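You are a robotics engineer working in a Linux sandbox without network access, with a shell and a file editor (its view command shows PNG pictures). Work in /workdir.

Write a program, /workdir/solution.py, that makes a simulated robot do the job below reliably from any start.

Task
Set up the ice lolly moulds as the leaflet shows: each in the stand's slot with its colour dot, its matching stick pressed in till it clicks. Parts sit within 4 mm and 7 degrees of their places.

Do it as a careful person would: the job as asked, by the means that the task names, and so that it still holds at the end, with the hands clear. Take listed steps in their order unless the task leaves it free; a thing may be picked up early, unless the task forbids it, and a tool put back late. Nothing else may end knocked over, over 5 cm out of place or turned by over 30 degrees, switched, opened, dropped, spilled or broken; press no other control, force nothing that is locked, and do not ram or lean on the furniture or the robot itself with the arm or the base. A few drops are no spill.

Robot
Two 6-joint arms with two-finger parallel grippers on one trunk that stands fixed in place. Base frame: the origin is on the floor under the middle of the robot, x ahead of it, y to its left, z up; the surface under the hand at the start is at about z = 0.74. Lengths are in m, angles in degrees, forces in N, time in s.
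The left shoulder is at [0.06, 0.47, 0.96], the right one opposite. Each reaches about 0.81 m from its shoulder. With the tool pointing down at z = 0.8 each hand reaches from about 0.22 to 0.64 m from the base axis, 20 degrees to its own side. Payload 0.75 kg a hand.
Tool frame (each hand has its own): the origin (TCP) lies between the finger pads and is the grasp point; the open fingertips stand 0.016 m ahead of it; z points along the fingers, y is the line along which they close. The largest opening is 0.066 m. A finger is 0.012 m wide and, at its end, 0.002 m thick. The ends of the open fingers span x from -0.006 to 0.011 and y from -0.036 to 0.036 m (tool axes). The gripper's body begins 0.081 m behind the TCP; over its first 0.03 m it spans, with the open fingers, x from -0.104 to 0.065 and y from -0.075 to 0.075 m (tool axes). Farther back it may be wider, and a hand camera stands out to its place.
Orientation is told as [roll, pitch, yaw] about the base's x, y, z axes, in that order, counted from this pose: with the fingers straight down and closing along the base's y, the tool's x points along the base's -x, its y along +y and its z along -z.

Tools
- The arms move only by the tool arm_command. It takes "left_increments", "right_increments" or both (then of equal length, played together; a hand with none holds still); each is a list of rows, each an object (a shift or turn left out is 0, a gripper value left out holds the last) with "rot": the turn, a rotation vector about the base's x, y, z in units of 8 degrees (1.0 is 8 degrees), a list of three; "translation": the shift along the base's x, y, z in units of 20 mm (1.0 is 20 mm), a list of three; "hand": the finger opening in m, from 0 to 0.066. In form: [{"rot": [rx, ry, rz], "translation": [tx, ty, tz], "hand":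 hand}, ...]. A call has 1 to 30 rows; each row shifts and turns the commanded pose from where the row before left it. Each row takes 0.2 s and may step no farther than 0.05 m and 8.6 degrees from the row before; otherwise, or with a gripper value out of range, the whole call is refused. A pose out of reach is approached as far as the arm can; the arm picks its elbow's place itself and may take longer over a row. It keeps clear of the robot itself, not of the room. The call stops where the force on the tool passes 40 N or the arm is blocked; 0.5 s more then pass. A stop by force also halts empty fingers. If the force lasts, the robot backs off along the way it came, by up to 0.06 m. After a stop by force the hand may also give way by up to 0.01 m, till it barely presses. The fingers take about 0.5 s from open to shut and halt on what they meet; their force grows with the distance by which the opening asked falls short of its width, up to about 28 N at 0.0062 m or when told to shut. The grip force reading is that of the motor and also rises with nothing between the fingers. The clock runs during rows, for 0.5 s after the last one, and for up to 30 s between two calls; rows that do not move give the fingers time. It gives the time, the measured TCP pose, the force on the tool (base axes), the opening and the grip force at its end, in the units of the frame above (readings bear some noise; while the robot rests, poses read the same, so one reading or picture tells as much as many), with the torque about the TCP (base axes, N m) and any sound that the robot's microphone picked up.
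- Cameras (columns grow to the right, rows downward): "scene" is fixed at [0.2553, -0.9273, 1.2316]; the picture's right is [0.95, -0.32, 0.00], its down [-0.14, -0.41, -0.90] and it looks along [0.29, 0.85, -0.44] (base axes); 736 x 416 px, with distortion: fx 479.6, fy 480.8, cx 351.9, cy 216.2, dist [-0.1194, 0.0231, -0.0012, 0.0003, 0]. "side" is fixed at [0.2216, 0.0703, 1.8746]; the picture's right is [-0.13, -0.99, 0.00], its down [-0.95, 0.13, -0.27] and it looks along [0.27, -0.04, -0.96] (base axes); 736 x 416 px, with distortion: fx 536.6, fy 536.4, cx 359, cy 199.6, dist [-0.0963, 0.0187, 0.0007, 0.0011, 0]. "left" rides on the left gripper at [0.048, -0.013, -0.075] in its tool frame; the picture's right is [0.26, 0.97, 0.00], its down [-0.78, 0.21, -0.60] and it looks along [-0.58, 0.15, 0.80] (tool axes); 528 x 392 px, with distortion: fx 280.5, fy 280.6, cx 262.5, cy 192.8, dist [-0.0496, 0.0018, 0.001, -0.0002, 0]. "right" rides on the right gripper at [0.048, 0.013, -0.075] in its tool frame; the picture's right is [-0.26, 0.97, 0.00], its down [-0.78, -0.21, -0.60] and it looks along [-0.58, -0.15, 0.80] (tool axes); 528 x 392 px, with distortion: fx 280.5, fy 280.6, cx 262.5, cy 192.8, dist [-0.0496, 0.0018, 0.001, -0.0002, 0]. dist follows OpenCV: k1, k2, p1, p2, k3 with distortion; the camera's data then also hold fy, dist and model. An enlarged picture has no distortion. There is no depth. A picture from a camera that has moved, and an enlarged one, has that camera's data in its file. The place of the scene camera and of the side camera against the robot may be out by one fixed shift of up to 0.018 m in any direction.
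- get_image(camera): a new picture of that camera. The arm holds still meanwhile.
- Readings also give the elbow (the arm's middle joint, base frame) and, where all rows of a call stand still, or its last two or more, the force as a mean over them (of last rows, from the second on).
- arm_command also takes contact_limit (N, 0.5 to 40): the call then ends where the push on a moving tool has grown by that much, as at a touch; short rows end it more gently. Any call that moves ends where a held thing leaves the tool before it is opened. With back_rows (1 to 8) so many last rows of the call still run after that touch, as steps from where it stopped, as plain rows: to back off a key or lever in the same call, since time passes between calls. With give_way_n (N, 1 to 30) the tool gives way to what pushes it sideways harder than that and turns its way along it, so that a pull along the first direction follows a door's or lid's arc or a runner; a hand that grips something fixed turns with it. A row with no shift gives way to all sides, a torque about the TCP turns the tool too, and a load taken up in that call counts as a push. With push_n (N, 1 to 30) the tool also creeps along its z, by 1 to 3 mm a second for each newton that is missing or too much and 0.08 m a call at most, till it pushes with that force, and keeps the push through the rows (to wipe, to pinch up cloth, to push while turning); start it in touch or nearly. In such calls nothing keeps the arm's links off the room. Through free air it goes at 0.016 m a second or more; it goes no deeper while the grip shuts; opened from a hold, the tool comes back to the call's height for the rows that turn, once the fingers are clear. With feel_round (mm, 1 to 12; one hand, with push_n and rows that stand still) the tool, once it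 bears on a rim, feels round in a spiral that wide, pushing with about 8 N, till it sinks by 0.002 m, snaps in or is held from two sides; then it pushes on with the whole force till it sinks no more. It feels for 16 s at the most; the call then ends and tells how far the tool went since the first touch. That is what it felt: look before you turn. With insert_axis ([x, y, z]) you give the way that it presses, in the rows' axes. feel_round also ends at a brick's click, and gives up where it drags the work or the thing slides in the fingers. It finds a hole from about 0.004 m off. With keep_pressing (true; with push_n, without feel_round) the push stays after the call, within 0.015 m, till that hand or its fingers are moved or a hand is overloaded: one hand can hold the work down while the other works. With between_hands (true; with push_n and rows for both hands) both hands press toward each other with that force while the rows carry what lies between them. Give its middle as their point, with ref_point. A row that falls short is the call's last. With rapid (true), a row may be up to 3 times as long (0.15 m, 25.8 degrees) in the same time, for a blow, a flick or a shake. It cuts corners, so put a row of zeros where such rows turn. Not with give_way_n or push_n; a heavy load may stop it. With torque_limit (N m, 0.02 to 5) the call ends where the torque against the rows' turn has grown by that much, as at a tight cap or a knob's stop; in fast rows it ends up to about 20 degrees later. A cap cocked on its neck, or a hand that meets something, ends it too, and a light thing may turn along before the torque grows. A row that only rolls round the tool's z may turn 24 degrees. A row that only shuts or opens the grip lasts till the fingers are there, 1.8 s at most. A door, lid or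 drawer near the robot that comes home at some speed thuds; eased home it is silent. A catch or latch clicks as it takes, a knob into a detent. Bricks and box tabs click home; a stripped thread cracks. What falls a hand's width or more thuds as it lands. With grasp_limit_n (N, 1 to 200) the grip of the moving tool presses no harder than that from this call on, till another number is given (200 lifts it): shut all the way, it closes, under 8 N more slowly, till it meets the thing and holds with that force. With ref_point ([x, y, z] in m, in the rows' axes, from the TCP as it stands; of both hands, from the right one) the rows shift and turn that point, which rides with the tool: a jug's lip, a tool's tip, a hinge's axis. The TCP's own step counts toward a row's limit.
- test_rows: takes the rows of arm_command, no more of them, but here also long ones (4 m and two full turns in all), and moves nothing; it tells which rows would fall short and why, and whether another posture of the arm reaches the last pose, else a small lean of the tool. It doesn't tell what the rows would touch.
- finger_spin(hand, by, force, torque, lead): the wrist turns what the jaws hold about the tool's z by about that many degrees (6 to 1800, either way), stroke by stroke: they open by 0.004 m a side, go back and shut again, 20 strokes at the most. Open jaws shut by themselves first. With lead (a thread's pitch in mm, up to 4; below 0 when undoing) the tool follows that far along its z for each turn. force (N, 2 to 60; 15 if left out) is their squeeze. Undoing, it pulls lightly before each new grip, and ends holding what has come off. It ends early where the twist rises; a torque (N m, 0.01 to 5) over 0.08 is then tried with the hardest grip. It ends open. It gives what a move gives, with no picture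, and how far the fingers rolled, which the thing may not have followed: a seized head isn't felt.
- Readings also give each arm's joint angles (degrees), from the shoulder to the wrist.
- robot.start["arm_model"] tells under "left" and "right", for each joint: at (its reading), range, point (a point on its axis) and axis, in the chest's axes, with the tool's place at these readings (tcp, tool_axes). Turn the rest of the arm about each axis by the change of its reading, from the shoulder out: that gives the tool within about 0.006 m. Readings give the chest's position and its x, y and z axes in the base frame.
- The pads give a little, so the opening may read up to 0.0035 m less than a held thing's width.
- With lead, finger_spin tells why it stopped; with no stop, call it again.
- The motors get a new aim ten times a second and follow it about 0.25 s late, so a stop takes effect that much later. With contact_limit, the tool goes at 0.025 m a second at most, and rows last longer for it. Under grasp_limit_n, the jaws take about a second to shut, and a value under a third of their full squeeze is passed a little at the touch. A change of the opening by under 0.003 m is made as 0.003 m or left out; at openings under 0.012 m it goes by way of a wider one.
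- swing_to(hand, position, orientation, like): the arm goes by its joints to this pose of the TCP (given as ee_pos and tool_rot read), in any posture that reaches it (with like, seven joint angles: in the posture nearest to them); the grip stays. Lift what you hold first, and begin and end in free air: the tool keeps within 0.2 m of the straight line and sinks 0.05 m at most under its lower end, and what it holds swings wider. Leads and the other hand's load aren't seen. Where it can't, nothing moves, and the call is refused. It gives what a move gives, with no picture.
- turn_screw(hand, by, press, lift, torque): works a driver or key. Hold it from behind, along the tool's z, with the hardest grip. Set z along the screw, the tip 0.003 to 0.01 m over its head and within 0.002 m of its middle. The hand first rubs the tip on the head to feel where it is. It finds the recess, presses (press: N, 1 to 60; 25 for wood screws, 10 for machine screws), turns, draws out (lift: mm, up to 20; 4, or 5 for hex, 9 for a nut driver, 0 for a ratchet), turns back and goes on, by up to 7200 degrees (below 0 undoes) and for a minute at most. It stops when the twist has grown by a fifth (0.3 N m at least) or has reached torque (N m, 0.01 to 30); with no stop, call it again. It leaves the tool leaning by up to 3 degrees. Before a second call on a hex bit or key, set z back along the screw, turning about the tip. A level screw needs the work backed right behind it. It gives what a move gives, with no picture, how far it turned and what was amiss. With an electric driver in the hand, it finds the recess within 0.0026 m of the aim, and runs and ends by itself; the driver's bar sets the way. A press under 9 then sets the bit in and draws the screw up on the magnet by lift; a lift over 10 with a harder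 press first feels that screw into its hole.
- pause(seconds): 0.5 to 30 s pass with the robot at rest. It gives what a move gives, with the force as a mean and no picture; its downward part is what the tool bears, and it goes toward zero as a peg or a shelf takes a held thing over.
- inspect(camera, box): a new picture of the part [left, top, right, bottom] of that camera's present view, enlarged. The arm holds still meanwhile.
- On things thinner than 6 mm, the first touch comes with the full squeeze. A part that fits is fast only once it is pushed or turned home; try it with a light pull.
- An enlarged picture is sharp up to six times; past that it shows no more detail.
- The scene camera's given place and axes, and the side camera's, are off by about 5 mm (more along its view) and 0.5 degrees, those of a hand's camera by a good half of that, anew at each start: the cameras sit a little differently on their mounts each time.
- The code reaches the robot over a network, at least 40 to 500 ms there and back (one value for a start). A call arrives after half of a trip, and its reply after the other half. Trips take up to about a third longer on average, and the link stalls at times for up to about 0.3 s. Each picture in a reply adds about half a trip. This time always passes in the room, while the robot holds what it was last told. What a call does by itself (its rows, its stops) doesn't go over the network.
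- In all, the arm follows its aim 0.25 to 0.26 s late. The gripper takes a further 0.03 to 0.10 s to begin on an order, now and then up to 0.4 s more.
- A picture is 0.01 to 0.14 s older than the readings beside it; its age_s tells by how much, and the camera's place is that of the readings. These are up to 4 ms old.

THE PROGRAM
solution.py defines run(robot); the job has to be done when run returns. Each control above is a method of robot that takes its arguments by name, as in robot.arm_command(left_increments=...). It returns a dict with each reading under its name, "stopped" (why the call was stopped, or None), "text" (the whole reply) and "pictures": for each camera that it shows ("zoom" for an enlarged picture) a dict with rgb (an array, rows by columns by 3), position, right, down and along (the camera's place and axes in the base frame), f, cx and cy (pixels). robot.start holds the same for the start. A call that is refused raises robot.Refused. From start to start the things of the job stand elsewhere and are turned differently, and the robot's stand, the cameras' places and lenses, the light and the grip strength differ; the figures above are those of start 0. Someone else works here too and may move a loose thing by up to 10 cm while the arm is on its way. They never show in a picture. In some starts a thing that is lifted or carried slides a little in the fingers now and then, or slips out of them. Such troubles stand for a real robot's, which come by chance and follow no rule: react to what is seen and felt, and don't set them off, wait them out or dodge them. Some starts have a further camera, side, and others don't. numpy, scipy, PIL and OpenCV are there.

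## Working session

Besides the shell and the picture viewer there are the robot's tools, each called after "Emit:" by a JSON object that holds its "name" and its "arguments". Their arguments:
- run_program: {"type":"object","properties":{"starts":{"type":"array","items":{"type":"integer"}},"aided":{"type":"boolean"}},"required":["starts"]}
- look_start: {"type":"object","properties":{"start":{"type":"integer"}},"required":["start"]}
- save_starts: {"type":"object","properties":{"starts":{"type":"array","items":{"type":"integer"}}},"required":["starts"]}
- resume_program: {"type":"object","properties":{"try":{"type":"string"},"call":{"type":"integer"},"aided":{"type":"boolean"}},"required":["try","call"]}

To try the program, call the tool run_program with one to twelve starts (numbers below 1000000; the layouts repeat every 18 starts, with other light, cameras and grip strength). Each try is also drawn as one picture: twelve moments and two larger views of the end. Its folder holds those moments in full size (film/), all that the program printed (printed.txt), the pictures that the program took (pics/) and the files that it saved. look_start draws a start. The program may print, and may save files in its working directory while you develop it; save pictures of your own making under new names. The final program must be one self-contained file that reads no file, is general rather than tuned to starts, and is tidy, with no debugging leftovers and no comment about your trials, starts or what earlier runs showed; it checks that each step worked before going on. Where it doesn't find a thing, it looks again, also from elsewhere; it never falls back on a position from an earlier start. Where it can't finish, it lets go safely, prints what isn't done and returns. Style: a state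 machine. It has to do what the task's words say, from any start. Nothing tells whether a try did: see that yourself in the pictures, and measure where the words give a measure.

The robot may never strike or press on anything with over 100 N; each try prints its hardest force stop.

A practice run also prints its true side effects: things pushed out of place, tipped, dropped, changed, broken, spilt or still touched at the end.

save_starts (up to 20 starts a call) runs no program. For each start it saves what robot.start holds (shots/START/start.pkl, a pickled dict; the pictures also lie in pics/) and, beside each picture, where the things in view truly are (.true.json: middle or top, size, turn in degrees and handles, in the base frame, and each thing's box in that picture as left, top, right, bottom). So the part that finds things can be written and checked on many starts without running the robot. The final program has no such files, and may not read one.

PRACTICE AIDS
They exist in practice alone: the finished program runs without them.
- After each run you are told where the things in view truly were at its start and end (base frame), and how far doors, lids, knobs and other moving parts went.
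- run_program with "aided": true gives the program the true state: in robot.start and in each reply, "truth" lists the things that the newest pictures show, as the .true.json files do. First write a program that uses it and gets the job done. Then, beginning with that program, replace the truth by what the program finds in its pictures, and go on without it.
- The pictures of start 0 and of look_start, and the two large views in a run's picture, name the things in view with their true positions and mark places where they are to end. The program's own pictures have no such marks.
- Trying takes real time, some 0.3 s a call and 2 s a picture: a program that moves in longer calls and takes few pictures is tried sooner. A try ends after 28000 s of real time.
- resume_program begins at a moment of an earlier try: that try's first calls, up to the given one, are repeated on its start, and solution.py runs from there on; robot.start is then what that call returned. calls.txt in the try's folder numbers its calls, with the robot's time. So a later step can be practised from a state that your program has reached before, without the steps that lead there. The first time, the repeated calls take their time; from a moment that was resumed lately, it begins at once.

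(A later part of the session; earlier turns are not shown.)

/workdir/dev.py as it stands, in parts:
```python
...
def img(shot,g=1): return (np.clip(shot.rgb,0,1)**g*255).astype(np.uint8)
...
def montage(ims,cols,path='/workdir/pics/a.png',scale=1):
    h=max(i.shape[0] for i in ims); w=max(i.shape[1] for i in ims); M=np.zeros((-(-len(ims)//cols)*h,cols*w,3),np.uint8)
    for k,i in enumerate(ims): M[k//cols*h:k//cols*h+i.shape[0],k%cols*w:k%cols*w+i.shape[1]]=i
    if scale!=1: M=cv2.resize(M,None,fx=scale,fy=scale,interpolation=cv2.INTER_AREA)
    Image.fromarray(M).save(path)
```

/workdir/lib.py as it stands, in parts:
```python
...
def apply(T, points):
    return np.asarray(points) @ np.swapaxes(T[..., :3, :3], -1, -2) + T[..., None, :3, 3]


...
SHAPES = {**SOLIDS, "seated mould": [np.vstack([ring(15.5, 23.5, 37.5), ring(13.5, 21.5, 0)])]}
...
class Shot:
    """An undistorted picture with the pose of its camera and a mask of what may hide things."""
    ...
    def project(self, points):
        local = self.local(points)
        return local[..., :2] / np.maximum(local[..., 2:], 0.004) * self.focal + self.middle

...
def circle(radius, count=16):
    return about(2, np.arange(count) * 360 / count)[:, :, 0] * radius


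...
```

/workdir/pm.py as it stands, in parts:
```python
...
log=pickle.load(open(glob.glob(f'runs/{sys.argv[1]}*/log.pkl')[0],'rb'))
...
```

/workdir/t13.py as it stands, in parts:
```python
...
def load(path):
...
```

```bash
cd /workdir && cat parts/90_job.py devrun.py
```

```text
# ---------------------------------------------------------------- the job

SQUEEZE = {"top": 14, "middle": 14, "flange": 20, "blade": 20, "handle": 200}
PRESS_FORCES = (4, 8, 12, 16, 21, 27)
PATIENCE = 7


class Job:
    """The state machine: each state is a method that does one step, checks it and gives the next state."""

    def __init__(self, robot):
        self.robot, self.world = robot, World()
        self.arms = {hand: Arm(robot, hand) for hand in HANDS}
        self.navigator = Navigator(self.world, self.arms)
        self.scout = Scout(self.world, self.arms, self.navigator)
        self.planner = self.part = self.arm = self.outlook = self.reach = self.target = None
        self.errands, self.setbacks, self.checks = [], 0, 0

    def run(self):
        state = self.survey
        while state:
            try:
                state = state()
            except (Setback, self.robot.Refused) as trouble:
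                state = self.after(trouble, state)

    def after(self, trouble, state):
        """The state that follows a failed one."""
        print(f"{self.part or 'job'}, {state.__name__}: {trouble}")
        if self.part:
            self.part.setbacks += 1
        if not self.part or state == self.recover:
            self.setbacks += 1
        if state == self.finish:
            return self.report
        return self.recover if self.setbacks < PATIENCE else self.finish

    def due(self):
        """The parts that are left of the first unfinished step, those that gave little trouble first."""
        for step in self.world.steps():
            left = [part for part in step if not part.seated and part.setbacks < PATIENCE
                    and (part.kind == "mould" or self.world.partner(part).seated)]
            if left:
                return sorted(left, key=lambda part: part.setbacks // 3)
        return []

    def may_seat(self, part):
        return part in self.due() and part not in self.errands

    def plan(self, part):
        self.part, self.outlook = part, self.planner.outlook(part, self.may_seat(part))
        self.reach = self.planner.pick(part, self.outlook, self.world.boxes(part))
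        return self.reach and self.reach.cost < HOPELESS

    def crooked(self, part):
        rim = pose(p=(0, 0, {"mould": 0.0375, "stick": 0.005}[part.kind]))
        distance, angle = mismatch(part.T @ rim, self.world.goal(part) @ rim)
        return distance > 3.5 or angle > 5.5

    def tool_for(self, T):
        """The tool pose, near the present one, that brings the held part to pose T."""
        return like(T, self.arm.T @ self.arm.in_hand) @ inverse(self.arm.in_hand)

    # ---- states

    def survey(self):
        self.scout.survey()
        self.planner = Planner(self.world, self.arms)
        self.errands = self.planner.hemmed_in()
        return self.choose

    def choose(self):
        """Find missing parts, then fetch those that would get hemmed in, then follow the leaflet."""
        for self.part in self.world.parts.values():
            if self.part.T is None and self.part.setbacks < PATIENCE:
                return self.search
        self.errands = [part for part in self.errands if part.T is not None and part.setbacks < 3]
        due = self.due()
        if not due:
            self.part = None
            return self.check
        if any(self.plan(part) for part in self.errands + due):
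            return self.approach
        self.part = part = due[0]
        self.errands = [other for other in self.world.loose() if other is not part and not other.stops
                        and min(apart(other.T, T)[0] for T in (part.T, self.world.goal(part))) < 120]
        if not self.errands:
            part.lose(part.T)
        raise Setback("there is no way to take it")

    def search(self):
        if not self.scout.locate(self.part):
            self.part.setbacks += 2
            raise Setback("it is not to be seen")
        return self.choose

    def approach(self):
        """Take a good look at the part, then bring the open fingers in front of it."""
        part, self.arm = self.part, self.reach.arm
        self.navigator.make_room_for(self.arm)
        if not self.scout.recognised(self.scout.view_of(self.arm, corners(part.kind, part.T), self.reach.off()), part):
            part.lose(part.T)
            raise Setback("it does not lie as expected")
        part.studied = False
        self.reach = self.planner.pick(part, self.outlook, self.world.boxes(part), [self.arm.hand])
        if not self.reach:
            raise Setback("this hand cannot take it")
        self.navigator.travel(self.arm, self.reach.off(), self.reach.opening)
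        return self.grasp

    def grasp(self):
        arm, part, reach, planned = self.arm, self.part, self.reach, self.part.T
        if not self.scout.still_there(arm.look(), part):
            part.lose(part.T)
            raise Setback("it has been moved")
        reach.T = part.T @ inverse(planned) @ reach.T
        arm.glide(reach.off(0.035), reach.T)
        arm.settle(reach.T)
        self.shut_on(arm, part.T, reach.grasp)
        arm.glide(*self.planner.way_out(arm))
        return self.carry

    def shut_on(self, arm, T, grasp):
        """Shut the fingers on the part at pose T and check that they meet something of its width."""
        arm.grip(0, SQUEEZE[grasp.feature])
        thickness = next(feature[4] for feature in FEATURES[self.part.kind] if feature[0] == grasp.feature) * MM
        if not max(thickness - 0.006, 0.001) < arm.opening < grasp.width + 0.008:
            raise Setback("the fingers have not got it")
        arm.hold(self.part, T)

    def carry(self):
        """See how the part lies in the fingers and choose where it goes next."""
        arm, part, planner = self.arm, self.part, self.planner
        if not self.scout.seen_in_hand(arm.look(), arm) and arm.opening < 0.001:
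            raise Setback("it has left the fingers")
        grasp, outlook = grasp_of(arm), self.outlook
        costs = planner.lay_costs(arm, part, outlook.stops, grasp)[..., 0] + np.minimum(outlook.lying, HOPELESS)[:, None]
        stop, turn = best_of(costs)
        options = [(costs[stop, turn], self.set_down, outlook.stops[stop] @ HALF_TURN[turn] @ grasp.T[0])]
        if self.may_seat(part):
            costs = planner.seat_costs(arm, part, grasp)[:, 0]
            options.append((costs.min(), self.aim, self.world.goal(part) @ HALF_TURN[costs.argmin()] @ grasp.T[0]))
            if grasp.feature[0] == "blade":
                cost, *meeting = planner.meeting(arm)
                options.append((cost, self.hand_over, meeting))
        cost, state, self.target = min(options, key=lambda option: option[0])
        return state if np.isfinite(cost) else self.put_back

    def set_down(self):
        arm, part, stop = self.arm, self.part, self.target @ self.arm.in_hand
        self.navigator.make_room_for(arm)
        self.navigator.travel(arm, shifted(self.target, 0.03 * UP))
        before = arm.in_hand
        self.scout.seen_in_hand(arm.look(), arm)
        if apart(before, arm.in_hand)[1] > 12:
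            raise Setback("it has turned in the fingers")
        part.stops += 1
        part.setbacks += part.stops > 2
        self.errands = [other for other in self.errands if other is not part]
        return self.leave(self.tool_for(stop))

    def put_back(self):
        """With nowhere to take the part in this grasp, lower it as it is onto a free place and start afresh."""
        arm, part = self.arm, self.part
        part.setbacks += 1
        turns = (about(2, np.arange(0, 360, 30)) @ (arm.T @ arm.in_hand)[:3, :3])[:, None]
        poses = resting(part.kind, turns, np.unique(self.outlook.stops[:, :3, 3] * [1, 1, 0], axis=0)).reshape(-1, 4, 4)
        poses = np.vstack([shifted(poses, height * UP) for height in (0, 0.015, 0.03)])
        costs = self.planner.lay_costs(arm, part, poses, grasp_of(arm))[:, 0, 0] + 200 * poses[:, 2, 3]
        self.navigator.make_room_for(arm)
        self.navigator.travel(arm, shifted(poses[costs.argmin()], 0.03 * UP) @ inverse(arm.in_hand))
        self.leave(self.tool_for(poses[costs.argmin()]))
        part.lose(part.T)
        return self.choose

    def leave(self, T):
        """Lower the tool to T, let go and back off."""
        arm = self.arm
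        arm.glide(shifted(T, 0.001 * UP), step=6)
        self.part.T, arm.held = arm.T @ arm.in_hand, None
        arm.grip(arm.opening + PLAY)
        arm.glide(backed(arm.T))
        return self.choose

    def hand_over(self):
        """Hold the stick out by its blade; the other hand takes it by its handle."""
        giver, taker, (meeting, take) = self.arm, self.arms[OTHER[self.arm.hand]], self.target
        grasp = self.planner.takes[np.argmin([mismatch(inverse(take) @ T, np.eye(4))[1] for T in self.planner.takes.T])]

        def taking():
            return giver.T @ giver.in_hand @ take

        self.navigator.park(taker)
        self.navigator.travel(giver, meeting)
        self.scout.seen_in_hand(giver.look(), giver)
        self.navigator.travel(taker, backed(taking(), 0.08), grasp.opening())
        for distance, spread in ((0.035, 5), (0, 3)):
            if not self.scout.seen_in_hand(taker.look(), giver, ([spread] * 3, [spread] * 3)):
                raise Setback("the taking hand does not see it")
            if gap_between(arm_balls(taker, taker.joints(taking())), placed(giver.T, hand_balls(giver.hand, giver.opening))) < 0:
                raise Setback("it has slid too far in the fingers")
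            taker.glide(backed(taking(), distance))
        taker.settle(taking())
        self.shut_on(taker, giver.T @ giver.in_hand, grasp)
        self.arm, giver.held = taker, None
        giver.grip(giver.opening + PLAY)
        giver.glide(backed(giver.T, 0.06))
        taker.take(giver.reply)
        return self.carry

    def aim(self):
        """Hold the part over the stand where both it and its place can be seen, then right over its place."""
        arm, part, world = self.arm, self.part, self.world
        slot = world.order.index(part.colour)
        mould, height = world.parts["mould", part.colour], ENTRY[part.kind]
        marks = corners("seated mould", world.goal(mould)) if part.kind == "stick" else np.vstack([
            apply(world.goal(mould), ring(15, 23, 0, 8)), apply(world.stand, np.repeat(DOTS[max(slot - 1, 0):slot + 2], 3, 0))])
        self.navigator.make_room_for(arm)
        shot = self.scout.view_of(arm, marks, shifted(self.target, (height + 0.01) * UP))
        before = arm.in_hand
        seen = self.scout.stand_seen(shot)
        if not self.scout.seen_in_hand(shot, arm):
            raise Setback("it is not to be seen in the fingers")
        if part.kind == "stick":
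            seen = self.scout.seen_in_slot(
                shot.without(part.colour, grown(shot.silhouette(SOLIDS["stick"], arm.T @ arm.in_hand), 5)), mould)
        if not seen:
            self.scout.find_stand()
            raise Setback("its place is not where it was")
        if apart(before, arm.in_hand)[1] > 12:
            raise Setback("it has turned in the fingers")
        self.target = world.goal(part)
        if part.kind == "stick":
            self.target = levelled(mould.T, self.target[2, 3])
        self.navigator.travel(arm, shifted(self.tool_for(self.target), height * UP))
        return self.insert

    def insert(self):
        arm, part = self.arm, self.part
        before = arm.in_hand
        if not self.scout.seen_in_hand(arm.look(), arm, ((2, 1, 2), (1.5, 4, 1.5))) or apart(before, arm.in_hand)[1] > 12:
            raise Setback("it has turned in the fingers")
        T = self.tool_for(self.target)
        gate = shifted(T, {"mould": 0.042, "stick": 0.012}[part.kind] * UP)
        arm.heard_click = False
        arm.glide(shifted(T, ENTRY[part.kind] * UP), gate, step=6)
        arm.settle(gate)
        for height in {"mould": (0.025, 0.0015), "stick": (0.003,)}[part.kind]:
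            arm.glide(shifted(T, height * UP), step=5)
            if difference(arm.T, T)[2] > height / MM + 5:
                raise Setback("it does not go in")
        return self.press if part.kind == "stick" else self.release

    def press(self):
        """Press the stick down harder and harder until it clicks."""
        arm, T = self.arm, self.tool_for(self.target)
        for force in PRESS_FORCES:
            if not arm.heard_click:
                try:
                    arm.press(T, force)
                except Stopped:
                    break
        self.part.clicked |= arm.heard_click
        return self.release

    def release(self):
        arm = self.arm
        arm.relax()
        self.part.T, arm.held = arm.T @ arm.in_hand, None
        arm.grip(arm.opening + SEAT_PLAY + 0.001)
        arm.glide(backed(arm.T))
        return self.verify

    def verify(self):
        """See that the part is in its place, upright and, if it is a stick, has clicked."""
        arm, part, goal = self.arm, self.part, self.world.goal(self.part)
        marks = np.vstack([corners("seated " + part.kind, goal), apply(self.world.stand, np.repeat(DOTS, 3, 0))])
        shot = self.scout.view_of(arm, marks, shifted(arm.T, 0.02 * UP))
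        self.scout.stand_seen(shot)
        if not self.scout.seen_in_slot(shot, part):
            self.scout.find_stand()
            if not any(self.scout.seen_in_slot(shot, part) for shot in self.scout.stand_views(arm, goal[:3, 3])):
                part.lose(goal)
                raise Setback("it is not in its place")
        part.seated = True
        if (self.crooked(part) or (part.kind == "stick" and not part.clicked)) and part.setbacks < PATIENCE:
            part.setbacks += 1
            return self.straighten
        return self.choose

    def straighten(self):
        """Take hold of a part that is in the stand, set it upright and, if it is a stick, press it once more."""
        part, world = self.part, self.world
        grasps = self.planner.square[part.kind]
        costs = np.array([self.planner.seat_costs(arm, part, grasps) for arm in self.arms.values()])
        hand, turn, k = best_of(costs)
        if not np.isfinite(costs.min()):
            raise Setback("no hand gets at it")
        self.arm = arm = self.arms[HANDS[hand]]

        def taking():
            return like(part.T, world.goal(part) @ HALF_TURN[turn]) @ grasps.T[k]

        self.navigator.make_room_for(arm)
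        shot = self.scout.view_of(arm, corners("seated " + part.kind, part.T), backed(taking()))
        self.scout.stand_seen(shot)
        if not self.scout.seen_in_slot(shot, part):
            return self.verify
        self.navigator.travel(arm, backed(taking()), grasps[k].opening(SEAT_PLAY))
        arm.glide(taking())
        arm.settle(taking())
        self.shut_on(arm, part.T, grasps[k])
        self.target, arm.heard_click = world.goal(part), part.clicked
        T = self.tool_for(self.target)
        arm.glide(shifted(arm.T, 0.003 * UP), shifted(T, 0.005 * UP), shifted(T, 0.0015 * UP), step=3)
        return self.press if part.kind == "stick" else self.release

    def recover(self):
        """See what the hands hold after a setback, get them into free air and go on."""
        reply = self.robot.pause(seconds=1.0)
        for arm in self.arms.values():
            arm.take(reply)
            if arm.held and (arm.opening < 0.001 or (
                    reply[arm.hand + "_finger_force"] < 2 and not self.scout.seen_in_hand(arm.look(), arm))):
                arm.held.lose(arm.T)
                arm.held = None
        for arm in sorted(self.arms.values(), key=lambda arm: arm.held is not None):
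            if self.navigator.gaps(arm, arm.q[None])[0] < 0.01:
                arm.relax()
                if arm.held:
                    arm.glide(*self.planner.way_out(arm))
                else:
                    arm.grip(arm.opening + PLAY)
                    arm.glide(backed(arm.T))
        for self.arm in self.arms.values():
            if self.arm.held:
                return self.carry
        return self.choose if self.planner else self.survey

    def check(self):
        """Look over the finished stand with each hand and straighten what has been pushed crooked."""
        self.checks += 1
        for self.arm, colours in zip(self.arms.values(), (self.world.order[:3], self.world.order[3:])):
            shots = self.scout.stand_views(self.arm, self.world.stand[:3, 3])
            for colour in colours:
                mould, stick = (self.world.parts[kind, colour] for kind in SOLIDS)
                part, verdicts = stick if stick.seated else mould, []
                for shot in shots if part.seated else ():
                    if self.scout.stand_seen(shot) and self.scout.seen_in_slot(shot, part):
                        verdicts.append(self.crooked(part))
                if part.seated and 2 * sum(verdicts) >= len(verdicts) and self.checks < PATIENCE:
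                    self.part = part
                    return self.straighten
        return self.finish

    def finish(self):
        """Leave whatever is still held on the table and take both hands clear."""
        for self.arm in self.arms.values():
            if self.arm.held:
                self.part = self.arm.held
                self.put_back()
        for arm in self.arms.values():
            self.navigator.park(arm)
        return self.report

    def report(self):
        left = [str(part) for part in self.world.parts.values()
                if not part.seated or self.crooked(part) or (part.kind == "stick" and not part.clicked)]
        print("Not done: " + ", ".join(left) if left else "All six moulds and sticks are in place.")


def run(robot):
    Job(robot).run()
import pickle,time,os,traceback
np.set_printoptions(suppress=True,precision=1,linewidth=200)
LOG=[]; TRUTH={}; CASES=[]
class Rec:
    def __init__(s,robot): s.r=robot; s.start=robot.start; s.Refused=robot.Refused; s.note('start',{},robot.start)
    def note(s,n,k,r):
        LOG.append((n,k,r))
        for t in r.get('truth',[]): TRUTH[t['name']]=t
        if r.get('heard') or r.get('stopped'): print('     !',len(LOG)-1,r.get('heard'),str(r.get('stopped'))[:150])
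    def __getattr__(s,n):
        f=getattr(s.r,n)
        def g(**k):
            r=f(**k); s.note(n,k,r); return r
        return g
def true_of(part):
    t=TRUTH.get(f'{part.colour} lolly {part.kind}')
    return '' if not t else f"true {(np.array(t['centre'])*1e3).round().astype(int).tolist()} {t['tilt']:.0f} {t['yaw']:.0f}"
def est(T): return 'None' if T is None else f"{(T[:3,3]*1e3).round().astype(int).tolist()} {np.arccos(np.clip(T[2,2],-1,1))/DEG:.0f} {heading(T[:,0]):.0f}"
FITS=[]
_part_fit=part_fit
def part_fit(*a,**k):
    f=_part_fit(*a,**k); FITS.append(f); return f
_stand_fit=stand_fit
def stand_fit(*a,**k):
    f=_stand_fit(*a,**k); FITS.append(f); return f
def traced(name):
    f=getattr(Scout,name)
    def g(self,shot,*a,**k):
        FITS.clear(); x=a[0] if a else None
        get=lambda: self.world.stand if x is None else (x.in_hand if isinstance(x,Arm) else x.T)
        before=get(); part=x.held if isinstance(x,Arm) else x; w=self.world
        case=dict(name=name,call=len(LOG)-1,cam=shot.T.copy(),gains=shot.arm.gains,blind=np.packbits(shot.blind),stand=w.stand,drainer=w.drainer,order=w.order,tool=shot.arm.T,opening=shot.arm.opening,hand=shot.arm.hand,
                  held=shot.arm.held and (shot.arm.held.kind,shot.arm.T@shot.arm.in_hand))
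        if part: case.update(kind=part.kind,colour=part.colour,T=x.T@x.in_hand if isinstance(x,Arm) else x.T,holder=x.T if isinstance(x,Arm) else None,goal=w.goal(part),partner=w.partner(part).T if w.partner(part).seated else None,truth=TRUTH.get(f'{part.colour} lolly {part.kind}'))
        case['picture']=next((r['pictures'][shot.arm.hand] for n,k2,r in LOG[::-1] if n=='get_image' and shot.arm.hand in r['pictures'] and np.allclose(joints_near(shot.arm.hand,camera_pose(r['pictures'][shot.arm.hand])@inverse(shot.arm.given_mount),shot.q),shot.q,atol=.05)),None); case['true_stand']=TRUTH.get('lolly stand'); CASES.append(case)
        ok=f(self,shot,*a,**k); case['ok']=ok; fit=FITS[0] if name!='seen_in_slot' else max(FITS,key=lambda f:f.gain)
        if name=='seen_in_slot': before=self.world.goal(x)
        print(f"     {name} #{len(LOG)-1} {'ok' if ok else 'NO'} s{fit.score:.2f} n{fit.support} a{fit.area} fits{len(FITS)}",difference(like(get(),before),before) if ok else '',
              [round(float(g.gain/max(fit.gain,1)),2) for g in FITS[1:4]] if name=='recognised' else '')
        return ok
    setattr(Scout,name,g)
for n in ('stand_seen','recognised','still_there','seen_in_hand','seen_in_slot'): traced(n)
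_study=Scout.study
def study(self,part,place):
    ok=_study(self,part,place); print('     study',part,(place*1e3).round(),ok,est(part.T),true_of(part),'#',len(LOG)-1); return ok
Scout.study=study
class Pick(pickle.Pickler):
    def persistent_id(s,o): return 'robot' if isinstance(o,Rec) else (o.__name__ if isinstance(o,type) and o.__module__==Rec.__module__ else None)
def dev_run(robot):
    R=Rec(robot); t0=time.time(); job=Job(R); state=job.survey; base=0
    if os.path.exists('/workdir/resume.txt') and robot.start['t']>1:
        path=open('/workdir/resume.txt').read().strip()
        class Un(pickle.Unpickler):
            def persistent_load(s,p): return R if p=='robot' else globals()[p]
        job,name,base=Un(open(path,'rb')).load(); job.planner=Planner(job.world,job.arms); state=getattr(job,name); LOG[:0]=[('old',{},{})]*base
    try:
        while state:
            name=state.__name__; p=job.part; a=job.arm
            if name in ('choose','check') and job.planner:
                try:
                    P,job.planner=job.planner,None; o,job.outlook=job.outlook,None
                    Pick(open(f'state_{len(LOG)-1}.pkl','wb')).dump((job,name,len(LOG)-1))
                except Exception as e: print('nopickle',e)
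                job.planner,job.outlook=P,o
            s=f'[{len(LOG)-1} {time.time()-t0:.0f}s] {name}'
            if name in ('approach','grasp'):
                r=job.reach; s+=f" {p} {r.arm.hand} {r.grasp.feature} c{r.cost:.1f} g{r.grasp.cost:.1f} w{r.grasp.width/MM:.0f} l{lean_of(r.grasp.T):.0f} wl{lean_of(r.T):.0f} gap{clearance(placed(r.T,hand_balls(r.arm.hand,r.opening)),job.world.boxes(p),0)/MM:.0f} {est(p.T)} {true_of(p)}"
            elif a and a.held: s+=f" {a.hand} o{a.opening/MM:.1f} l{lean_of(inverse(a.in_hand)):.0f} F{a.reply[a.hand+'_contact_force']} {est(a.T@a.in_hand)} {true_of(a.held)}"
            elif name=='choose' and p: s+=f' after {p} {est(p.T)} {true_of(p)}'
            print(s,flush=True)
            try: state=state()
            except (Setback,R.Refused) as trouble: state=job.after(trouble,state)
            if name=='survey' and job.planner: print('   errands',[str(p) for p in job.errands],'stand',est(job.world.stand),'drainer',est(job.world.drainer))
            if time.time()-t0>LIMIT: print('dev time limit'); break
    except Exception: traceback.print_exc(file=sys.stdout)
    finally: pickle.dump((LOG,CASES),open('log.pkl','wb'))
import sys
LIMIT=1500
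run=dev_run
```

```bash
cd /workdir && cat dev.py pv.py pm.py build.py && ls runs | tail -8 && python -c "
import pickle,numpy as np
LOG,C=pickle.load(open('runs/021b_start0/log.pkl','rb'))
print(len(LOG),len(C))
from collections import Counter
print(Counter((c['name'],c['ok']) for c in C))
print([ (i,c['name'][:7],c.get('colour'),c.get('kind')) for i,c in enumerate(C) if not c['ok']][:60])
"
```

```text
import sys,pickle,json,time,glob
sys.path.insert(0,'/workdir')
from lib import *
from PIL import Image
np.set_printoptions(suppress=True,precision=1,linewidth=220)
STARTS=list(range(36))+[1000,5001]
def start(s): return pickle.load(open(f'/workdir/shots/{s}/start.pkl','rb'))
def img(shot,g=1): return (np.clip(shot.rgb,0,1)**g*255).astype(np.uint8)
def dots(im,uv,c=(255,0,255),k=1):
    for q in uv*k+(k-1)/2:
        if 0<=q[0]<im.shape[1]-1 and 0<=q[1]<im.shape[0]-1: im[int(round(q[1])),int(round(q[0]))]=c
    return im
def montage(ims,cols,path='/workdir/pics/a.png',scale=1):
    h=max(i.shape[0] for i in ims); w=max(i.shape[1] for i in ims); M=np.zeros((-(-len(ims)//cols)*h,cols*w,3),np.uint8)
    for k,i in enumerate(ims): M[k//cols*h:k//cols*h+i.shape[0],k%cols*w:k%cols*w+i.shape[1]]=i
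    if scale!=1: M=cv2.resize(M,None,fx=scale,fy=scale,interpolation=cv2.INTER_AREA)
    Image.fromarray(M).save(path)
from dev import *
log=pickle.load(open(glob.glob(f'runs/{sys.argv[1]}*/log.pkl')[0],'rb'))
ims=[]
for k in map(int,sys.argv[2:]):
    im=np.ascontiguousarray(list(log[k][2]['pictures'].values())[0]['rgb']).copy(); cv2.putText(im,str(k),(5,20),0,.7,(255,255,0),2); ims.append(im)
montage(ims,3,scale=.8)
from dev import *
log=pickle.load(open(glob.glob(f'runs/{sys.argv[1]}*/log.pkl')[0],'rb'))
ims=[]
for a in sys.argv[2:]:
    k,c=a.split(':'); k=int(k); c=[h for h in HUES if h.startswith(c)][0]
    sh=Shot(list(log[k][2]['pictures'].values())[0]); t=sh.tint(c)
    im=sh.raw.copy(); cs=cv2.findContours((t>.5).astype(np.uint8),cv2.RETR_LIST,cv2.CHAIN_APPROX_NONE)[0]; cv2.drawContours(im,cs,-1,(255,0,255) if c!='purple' else (0,255,0),1)
    im=np.ascontiguousarray(im[0:260,100:420]); cv2.putText(im,str(k),(5,20),0,.6,(0,255,255),2); ims.append(im)
montage(ims,4)
import glob,sys
src=''.join(open(f).read() for f in sorted(glob.glob('/workdir/parts/*.py')))
open('/workdir/lib.py','w').write(src)
if len(sys.argv)>1:
    open('/workdir/solution.py','w').write(src+''.join('\n\n'+open(f).read() for f in sys.argv[1:] if f!='final'))
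015_start0
016_start0
017_start0
018_start0
019_start0
020_start0
021_start0
021b_start0
781 200
Counter({('seen_in_hand', True): 102, ('stand_seen', True): 30, ('recognised', True): 19, ('still_there', True): 19, ('seen_in_slot', True): 14, ('recognised', False): 8, ('stand_seen', False): 6, ('seen_in_hand', False): 2})
[(3, 'seen_in', 'green', 'mould'), (9, 'stand_s', None, None), (13, 'stand_s', None, None), (17, 'stand_s', None, None), (21, 'stand_s', None, None), (25, 'stand_s', None, None), (29, 'stand_s', None, None), (68, 'recogni', 'yellow', 'mould'), (73, 'recogni', 'yellow', 'mould'), (74, 'recogni', 'purple', 'mould'), (79, 'recogni', 'purple', 'mould'), (90, 'recogni', 'orange', 'mould'), (102, 'recogni', 'yellow', 'mould'), (103, 'recogni', 'yellow', 'mould'), (104, 'recogni', 'yellow', 'mould'), (110, 'seen_in', 'orange', 'mould')]
```

```bash
cd /workdir && cat > cases.py <<'EOF'
from dev import *
def load(run):
    LOG,C=pickle.load(open(glob.glob(f'/workdir/runs/{run}*/log.pkl')[0],'rb')); return C
def shot_of(c):
    sh=Shot(c['picture'],c['gains']); sh.T=c['cam']; sh.blind=np.unpackbits(c['blind'])[:sh.blind.size].reshape(sh.blind.shape)>0; return sh
def shape_of(c): return ('seated ' if c['name']=='seen_in_slot' else '')+c['kind']
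def crop(sh,c,T=None,k=3,size=130,marks=(),label=''):
    T=c['T'] if T is None else T
    if c['name']=='seen_in_slot' and T is None: T=c['goal']
    px=sh.project(apply(T,np.vstack(SHAPES[shape_of(c)]))); px=np.clip(px,0,sh.size); m=(px.min(0)+px.max(0))/2; half=max((px.max(0)-px.min(0)).max()/2+12,40)
    z=size*k/2/half; A=np.array([[z,0,size*k/2-z*m[0]],[0,z,size*k/2-z*m[1]]])
    im=cv2.warpAffine(img(sh),A,(size*k,size*k),flags=cv2.INTER_CUBIC)
    for uv,col in marks:
        for q in uv@A[:,:2].T+A[:,2]: cv2.circle(im,tuple(np.round(q).astype(int).tolist()),1,col,-1)
    cv2.putText(im,label,(3,14),0,.45,(0,255,255),1); return im
EOF
python - <<'EOF'
from cases import *
C=load('021b')
for i,c in enumerate(C):
    if c['name']!='stand_seen': print(i,c['name'][-4:],c['colour'][0]+c['kind'][0],c['call'],end=' | ')
ims=[crop(shot_of(C[i]),C[i],label=f"{i} {C[i]['name']}") for i in (0,1,2,3,68,74,90,102,110,35,36,50)if C[i]['name']!='stand_seen']
montage(ims,4)
EOF
```

```text
0 ised gm 43 | 1 here gm 45 | 2 hand gm 49 | 3 hand gm 51 | 4 ised gm 56 | 5 here gm 58 | 6 ised gm 73 | 7 here gm 75 | 8 hand gm 80 | 10 hand gm 83 | 12 hand gm 92 | 14 hand gm 95 | 16 hand gm 104 | 18 hand gm 107 | 20 hand gm 116 | 22 hand gm 119 | 24 hand gm 128 | 26 hand gm 131 | 28 hand gm 140 | 30 hand gm 143 | 32 hand gm 152 | 33 hand gm 155 | 34 ised rm 160 | 35 here rm 162 | 36 hand rm 167 | 38 hand rm 169 | 39 hand rm 171 | 41 slot rm 181 | 42 ised bm 183 | 43 here bm 185 | 44 hand bm 191 | 46 hand bm 193 | 47 hand bm 195 | 48 hand bm 203 | 50 hand bm 205 | 51 hand bm 207 | 52 hand bm 214 | 54 hand bm 216 | 55 hand bm 218 | 56 hand bm 226 | 58 hand bm 228 | 59 hand bm 230 | 61 slot bm 239 | 62 ised ym 241 | 63 here ym 243 | 64 hand ym 248 | 65 hand ym 250 | 66 hand ym 252 | 67 hand ym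 254 | 68 ised ym 260 | 69 ised ym 308 | 70 here ym 310 | 71 hand ym 316 | 72 hand ym 318 | 73 ised ym 324 | 74 ised pm 335 | 75 ised pm 345 | 76 here pm 347 | 77 hand pm 353 | 78 hand pm 355 | 79 ised pm 361 | 80 ised pm 370 | 81 here pm 372 | 82 hand pm 378 | 83 hand pm 380 | 84 hand pm 382 | 86 hand pm 384 | 87 hand pm 386 | 89 slot pm 396 | 90 ised om 399 | 91 ised om 408 | 92 here om 410 | 93 hand om 416 | 94 hand om 418 | 95 ised om 424 | 96 here om 426 | 97 hand om 432 | 99 hand om 434 | 100 hand om 436 | 101 hand om 438 | 102 ised ym 451 | 103 ised ym 462 | 104 ised ym 473 | 105 ised om 484 | 106 here om 486 | 107 hand om 492 | 109 hand om 494 | 110 hand om 496 | 111 hand om 500 | 113 hand om 502 | 114 hand om 504 | 116 slot om 514 | 117 ised ym 516 | 118 here ym 518 | 119 hand ym 524 | 121 hand ym 527 | 122 hand ym 529 | 123 hand ym 537 | 124 hand ym 539 | 125 ised rs 545 | 126 here rs 547 | 127 hand rs 553 | 128 hand rs 556 | 129 hand rs 558 | 130 hand rs 560 | 131 hand rs 567 | 133 hand rs 570 | 134 slot rm 570 | 135 hand rs 572 | 137 slot rs 582 | 138 ised bs 585 | 139 here bs 587 | 140 hand bs 593 | 141 hand bs 595 | 142 hand bs 597 | 143 hand bs 599 | 144 hand bs 606 | 146 hand bs 609 | 147 slot bm 609 | 148 hand bs 611 | 149 hand bs 619 | 151 hand bs 621 | 152 slot bm 621 | 153 hand bs 623 | 154 hand bs 631 | 155 ised bs 643 | 156 here bs 645 | 157 hand bs 649 | 158 hand bs 651 | 159 hand bs 653 | 160 hand bs 655 | 161 hand bs 662 | 163 hand bs 665 | 164 slot bm 665 | 165 hand bs 667 | 166 ised bs 680 | 167 here bs 682 | 168 hand bs 688 | 169 hand bs 690 | 170 hand bs 692 | 171 hand bs 694 | 172 hand bs 701 | 174 hand bs 704 | 175 slot bm 704 | 176 hand bs 706 | 178 slot bs 721 | 180 slot bs 723 | 181 ised ps 726 | 182 here ps 728 | 183 hand ps 734 | 184 hand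 ps 736 | 185 ised ps 742 | 186 here ps 744 | 187 hand ps 750 | 188 hand ps 753 | 189 hand ps 755 | 190 hand ps 757 | 191 hand ps 764 | 193 hand ps 767 | 194 slot pm 767 | 195 hand ps 769 | 196 hand ps 777 | 198 hand ps 779 | 199 slot pm 779 | 
```

View /workdir/pics/a.png

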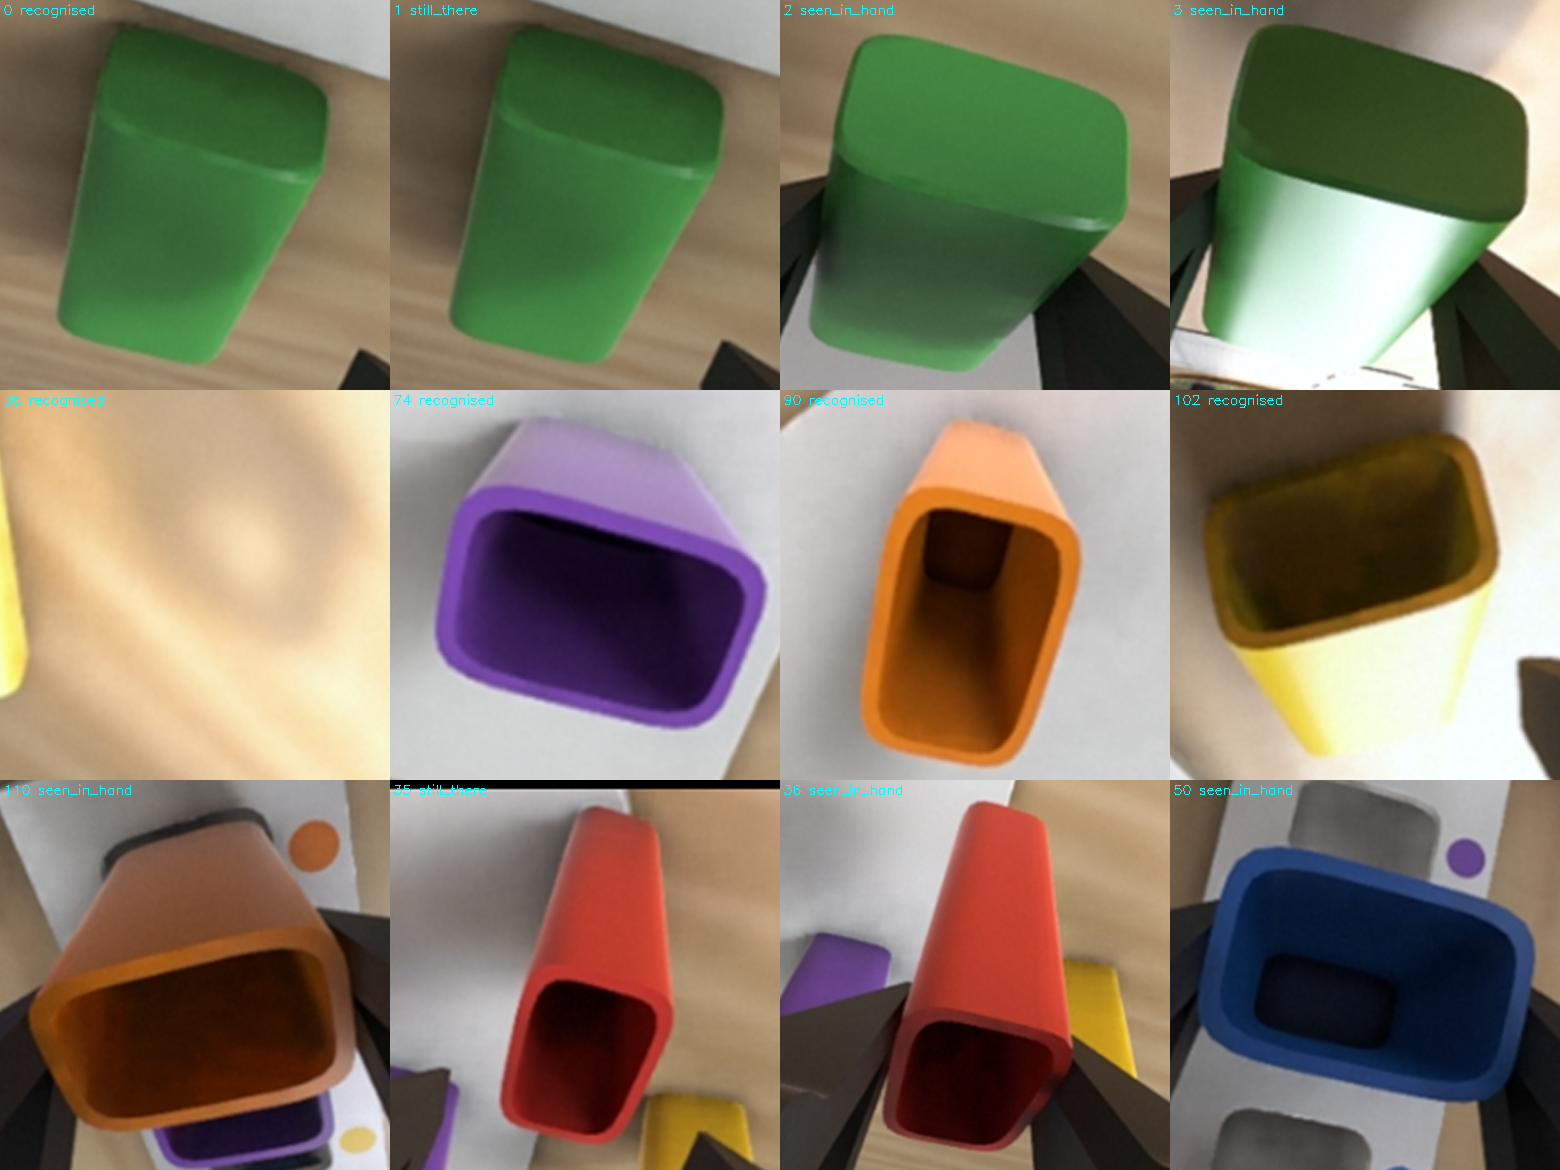

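```bash
cd /workdir && python - <<'EOF'
from cases import *
C=load('021b')
ims=[crop(shot_of(C[i]),C[i],T=C[i]['goal'] if C[i]['name']=='seen_in_slot' else None,label=f"{i} {C[i]['name']}") for i in (125,127,129,131,135,137,147,148,178,183,190,195)]
montage(ims,4)
EOF
```

```text
(no output)
```

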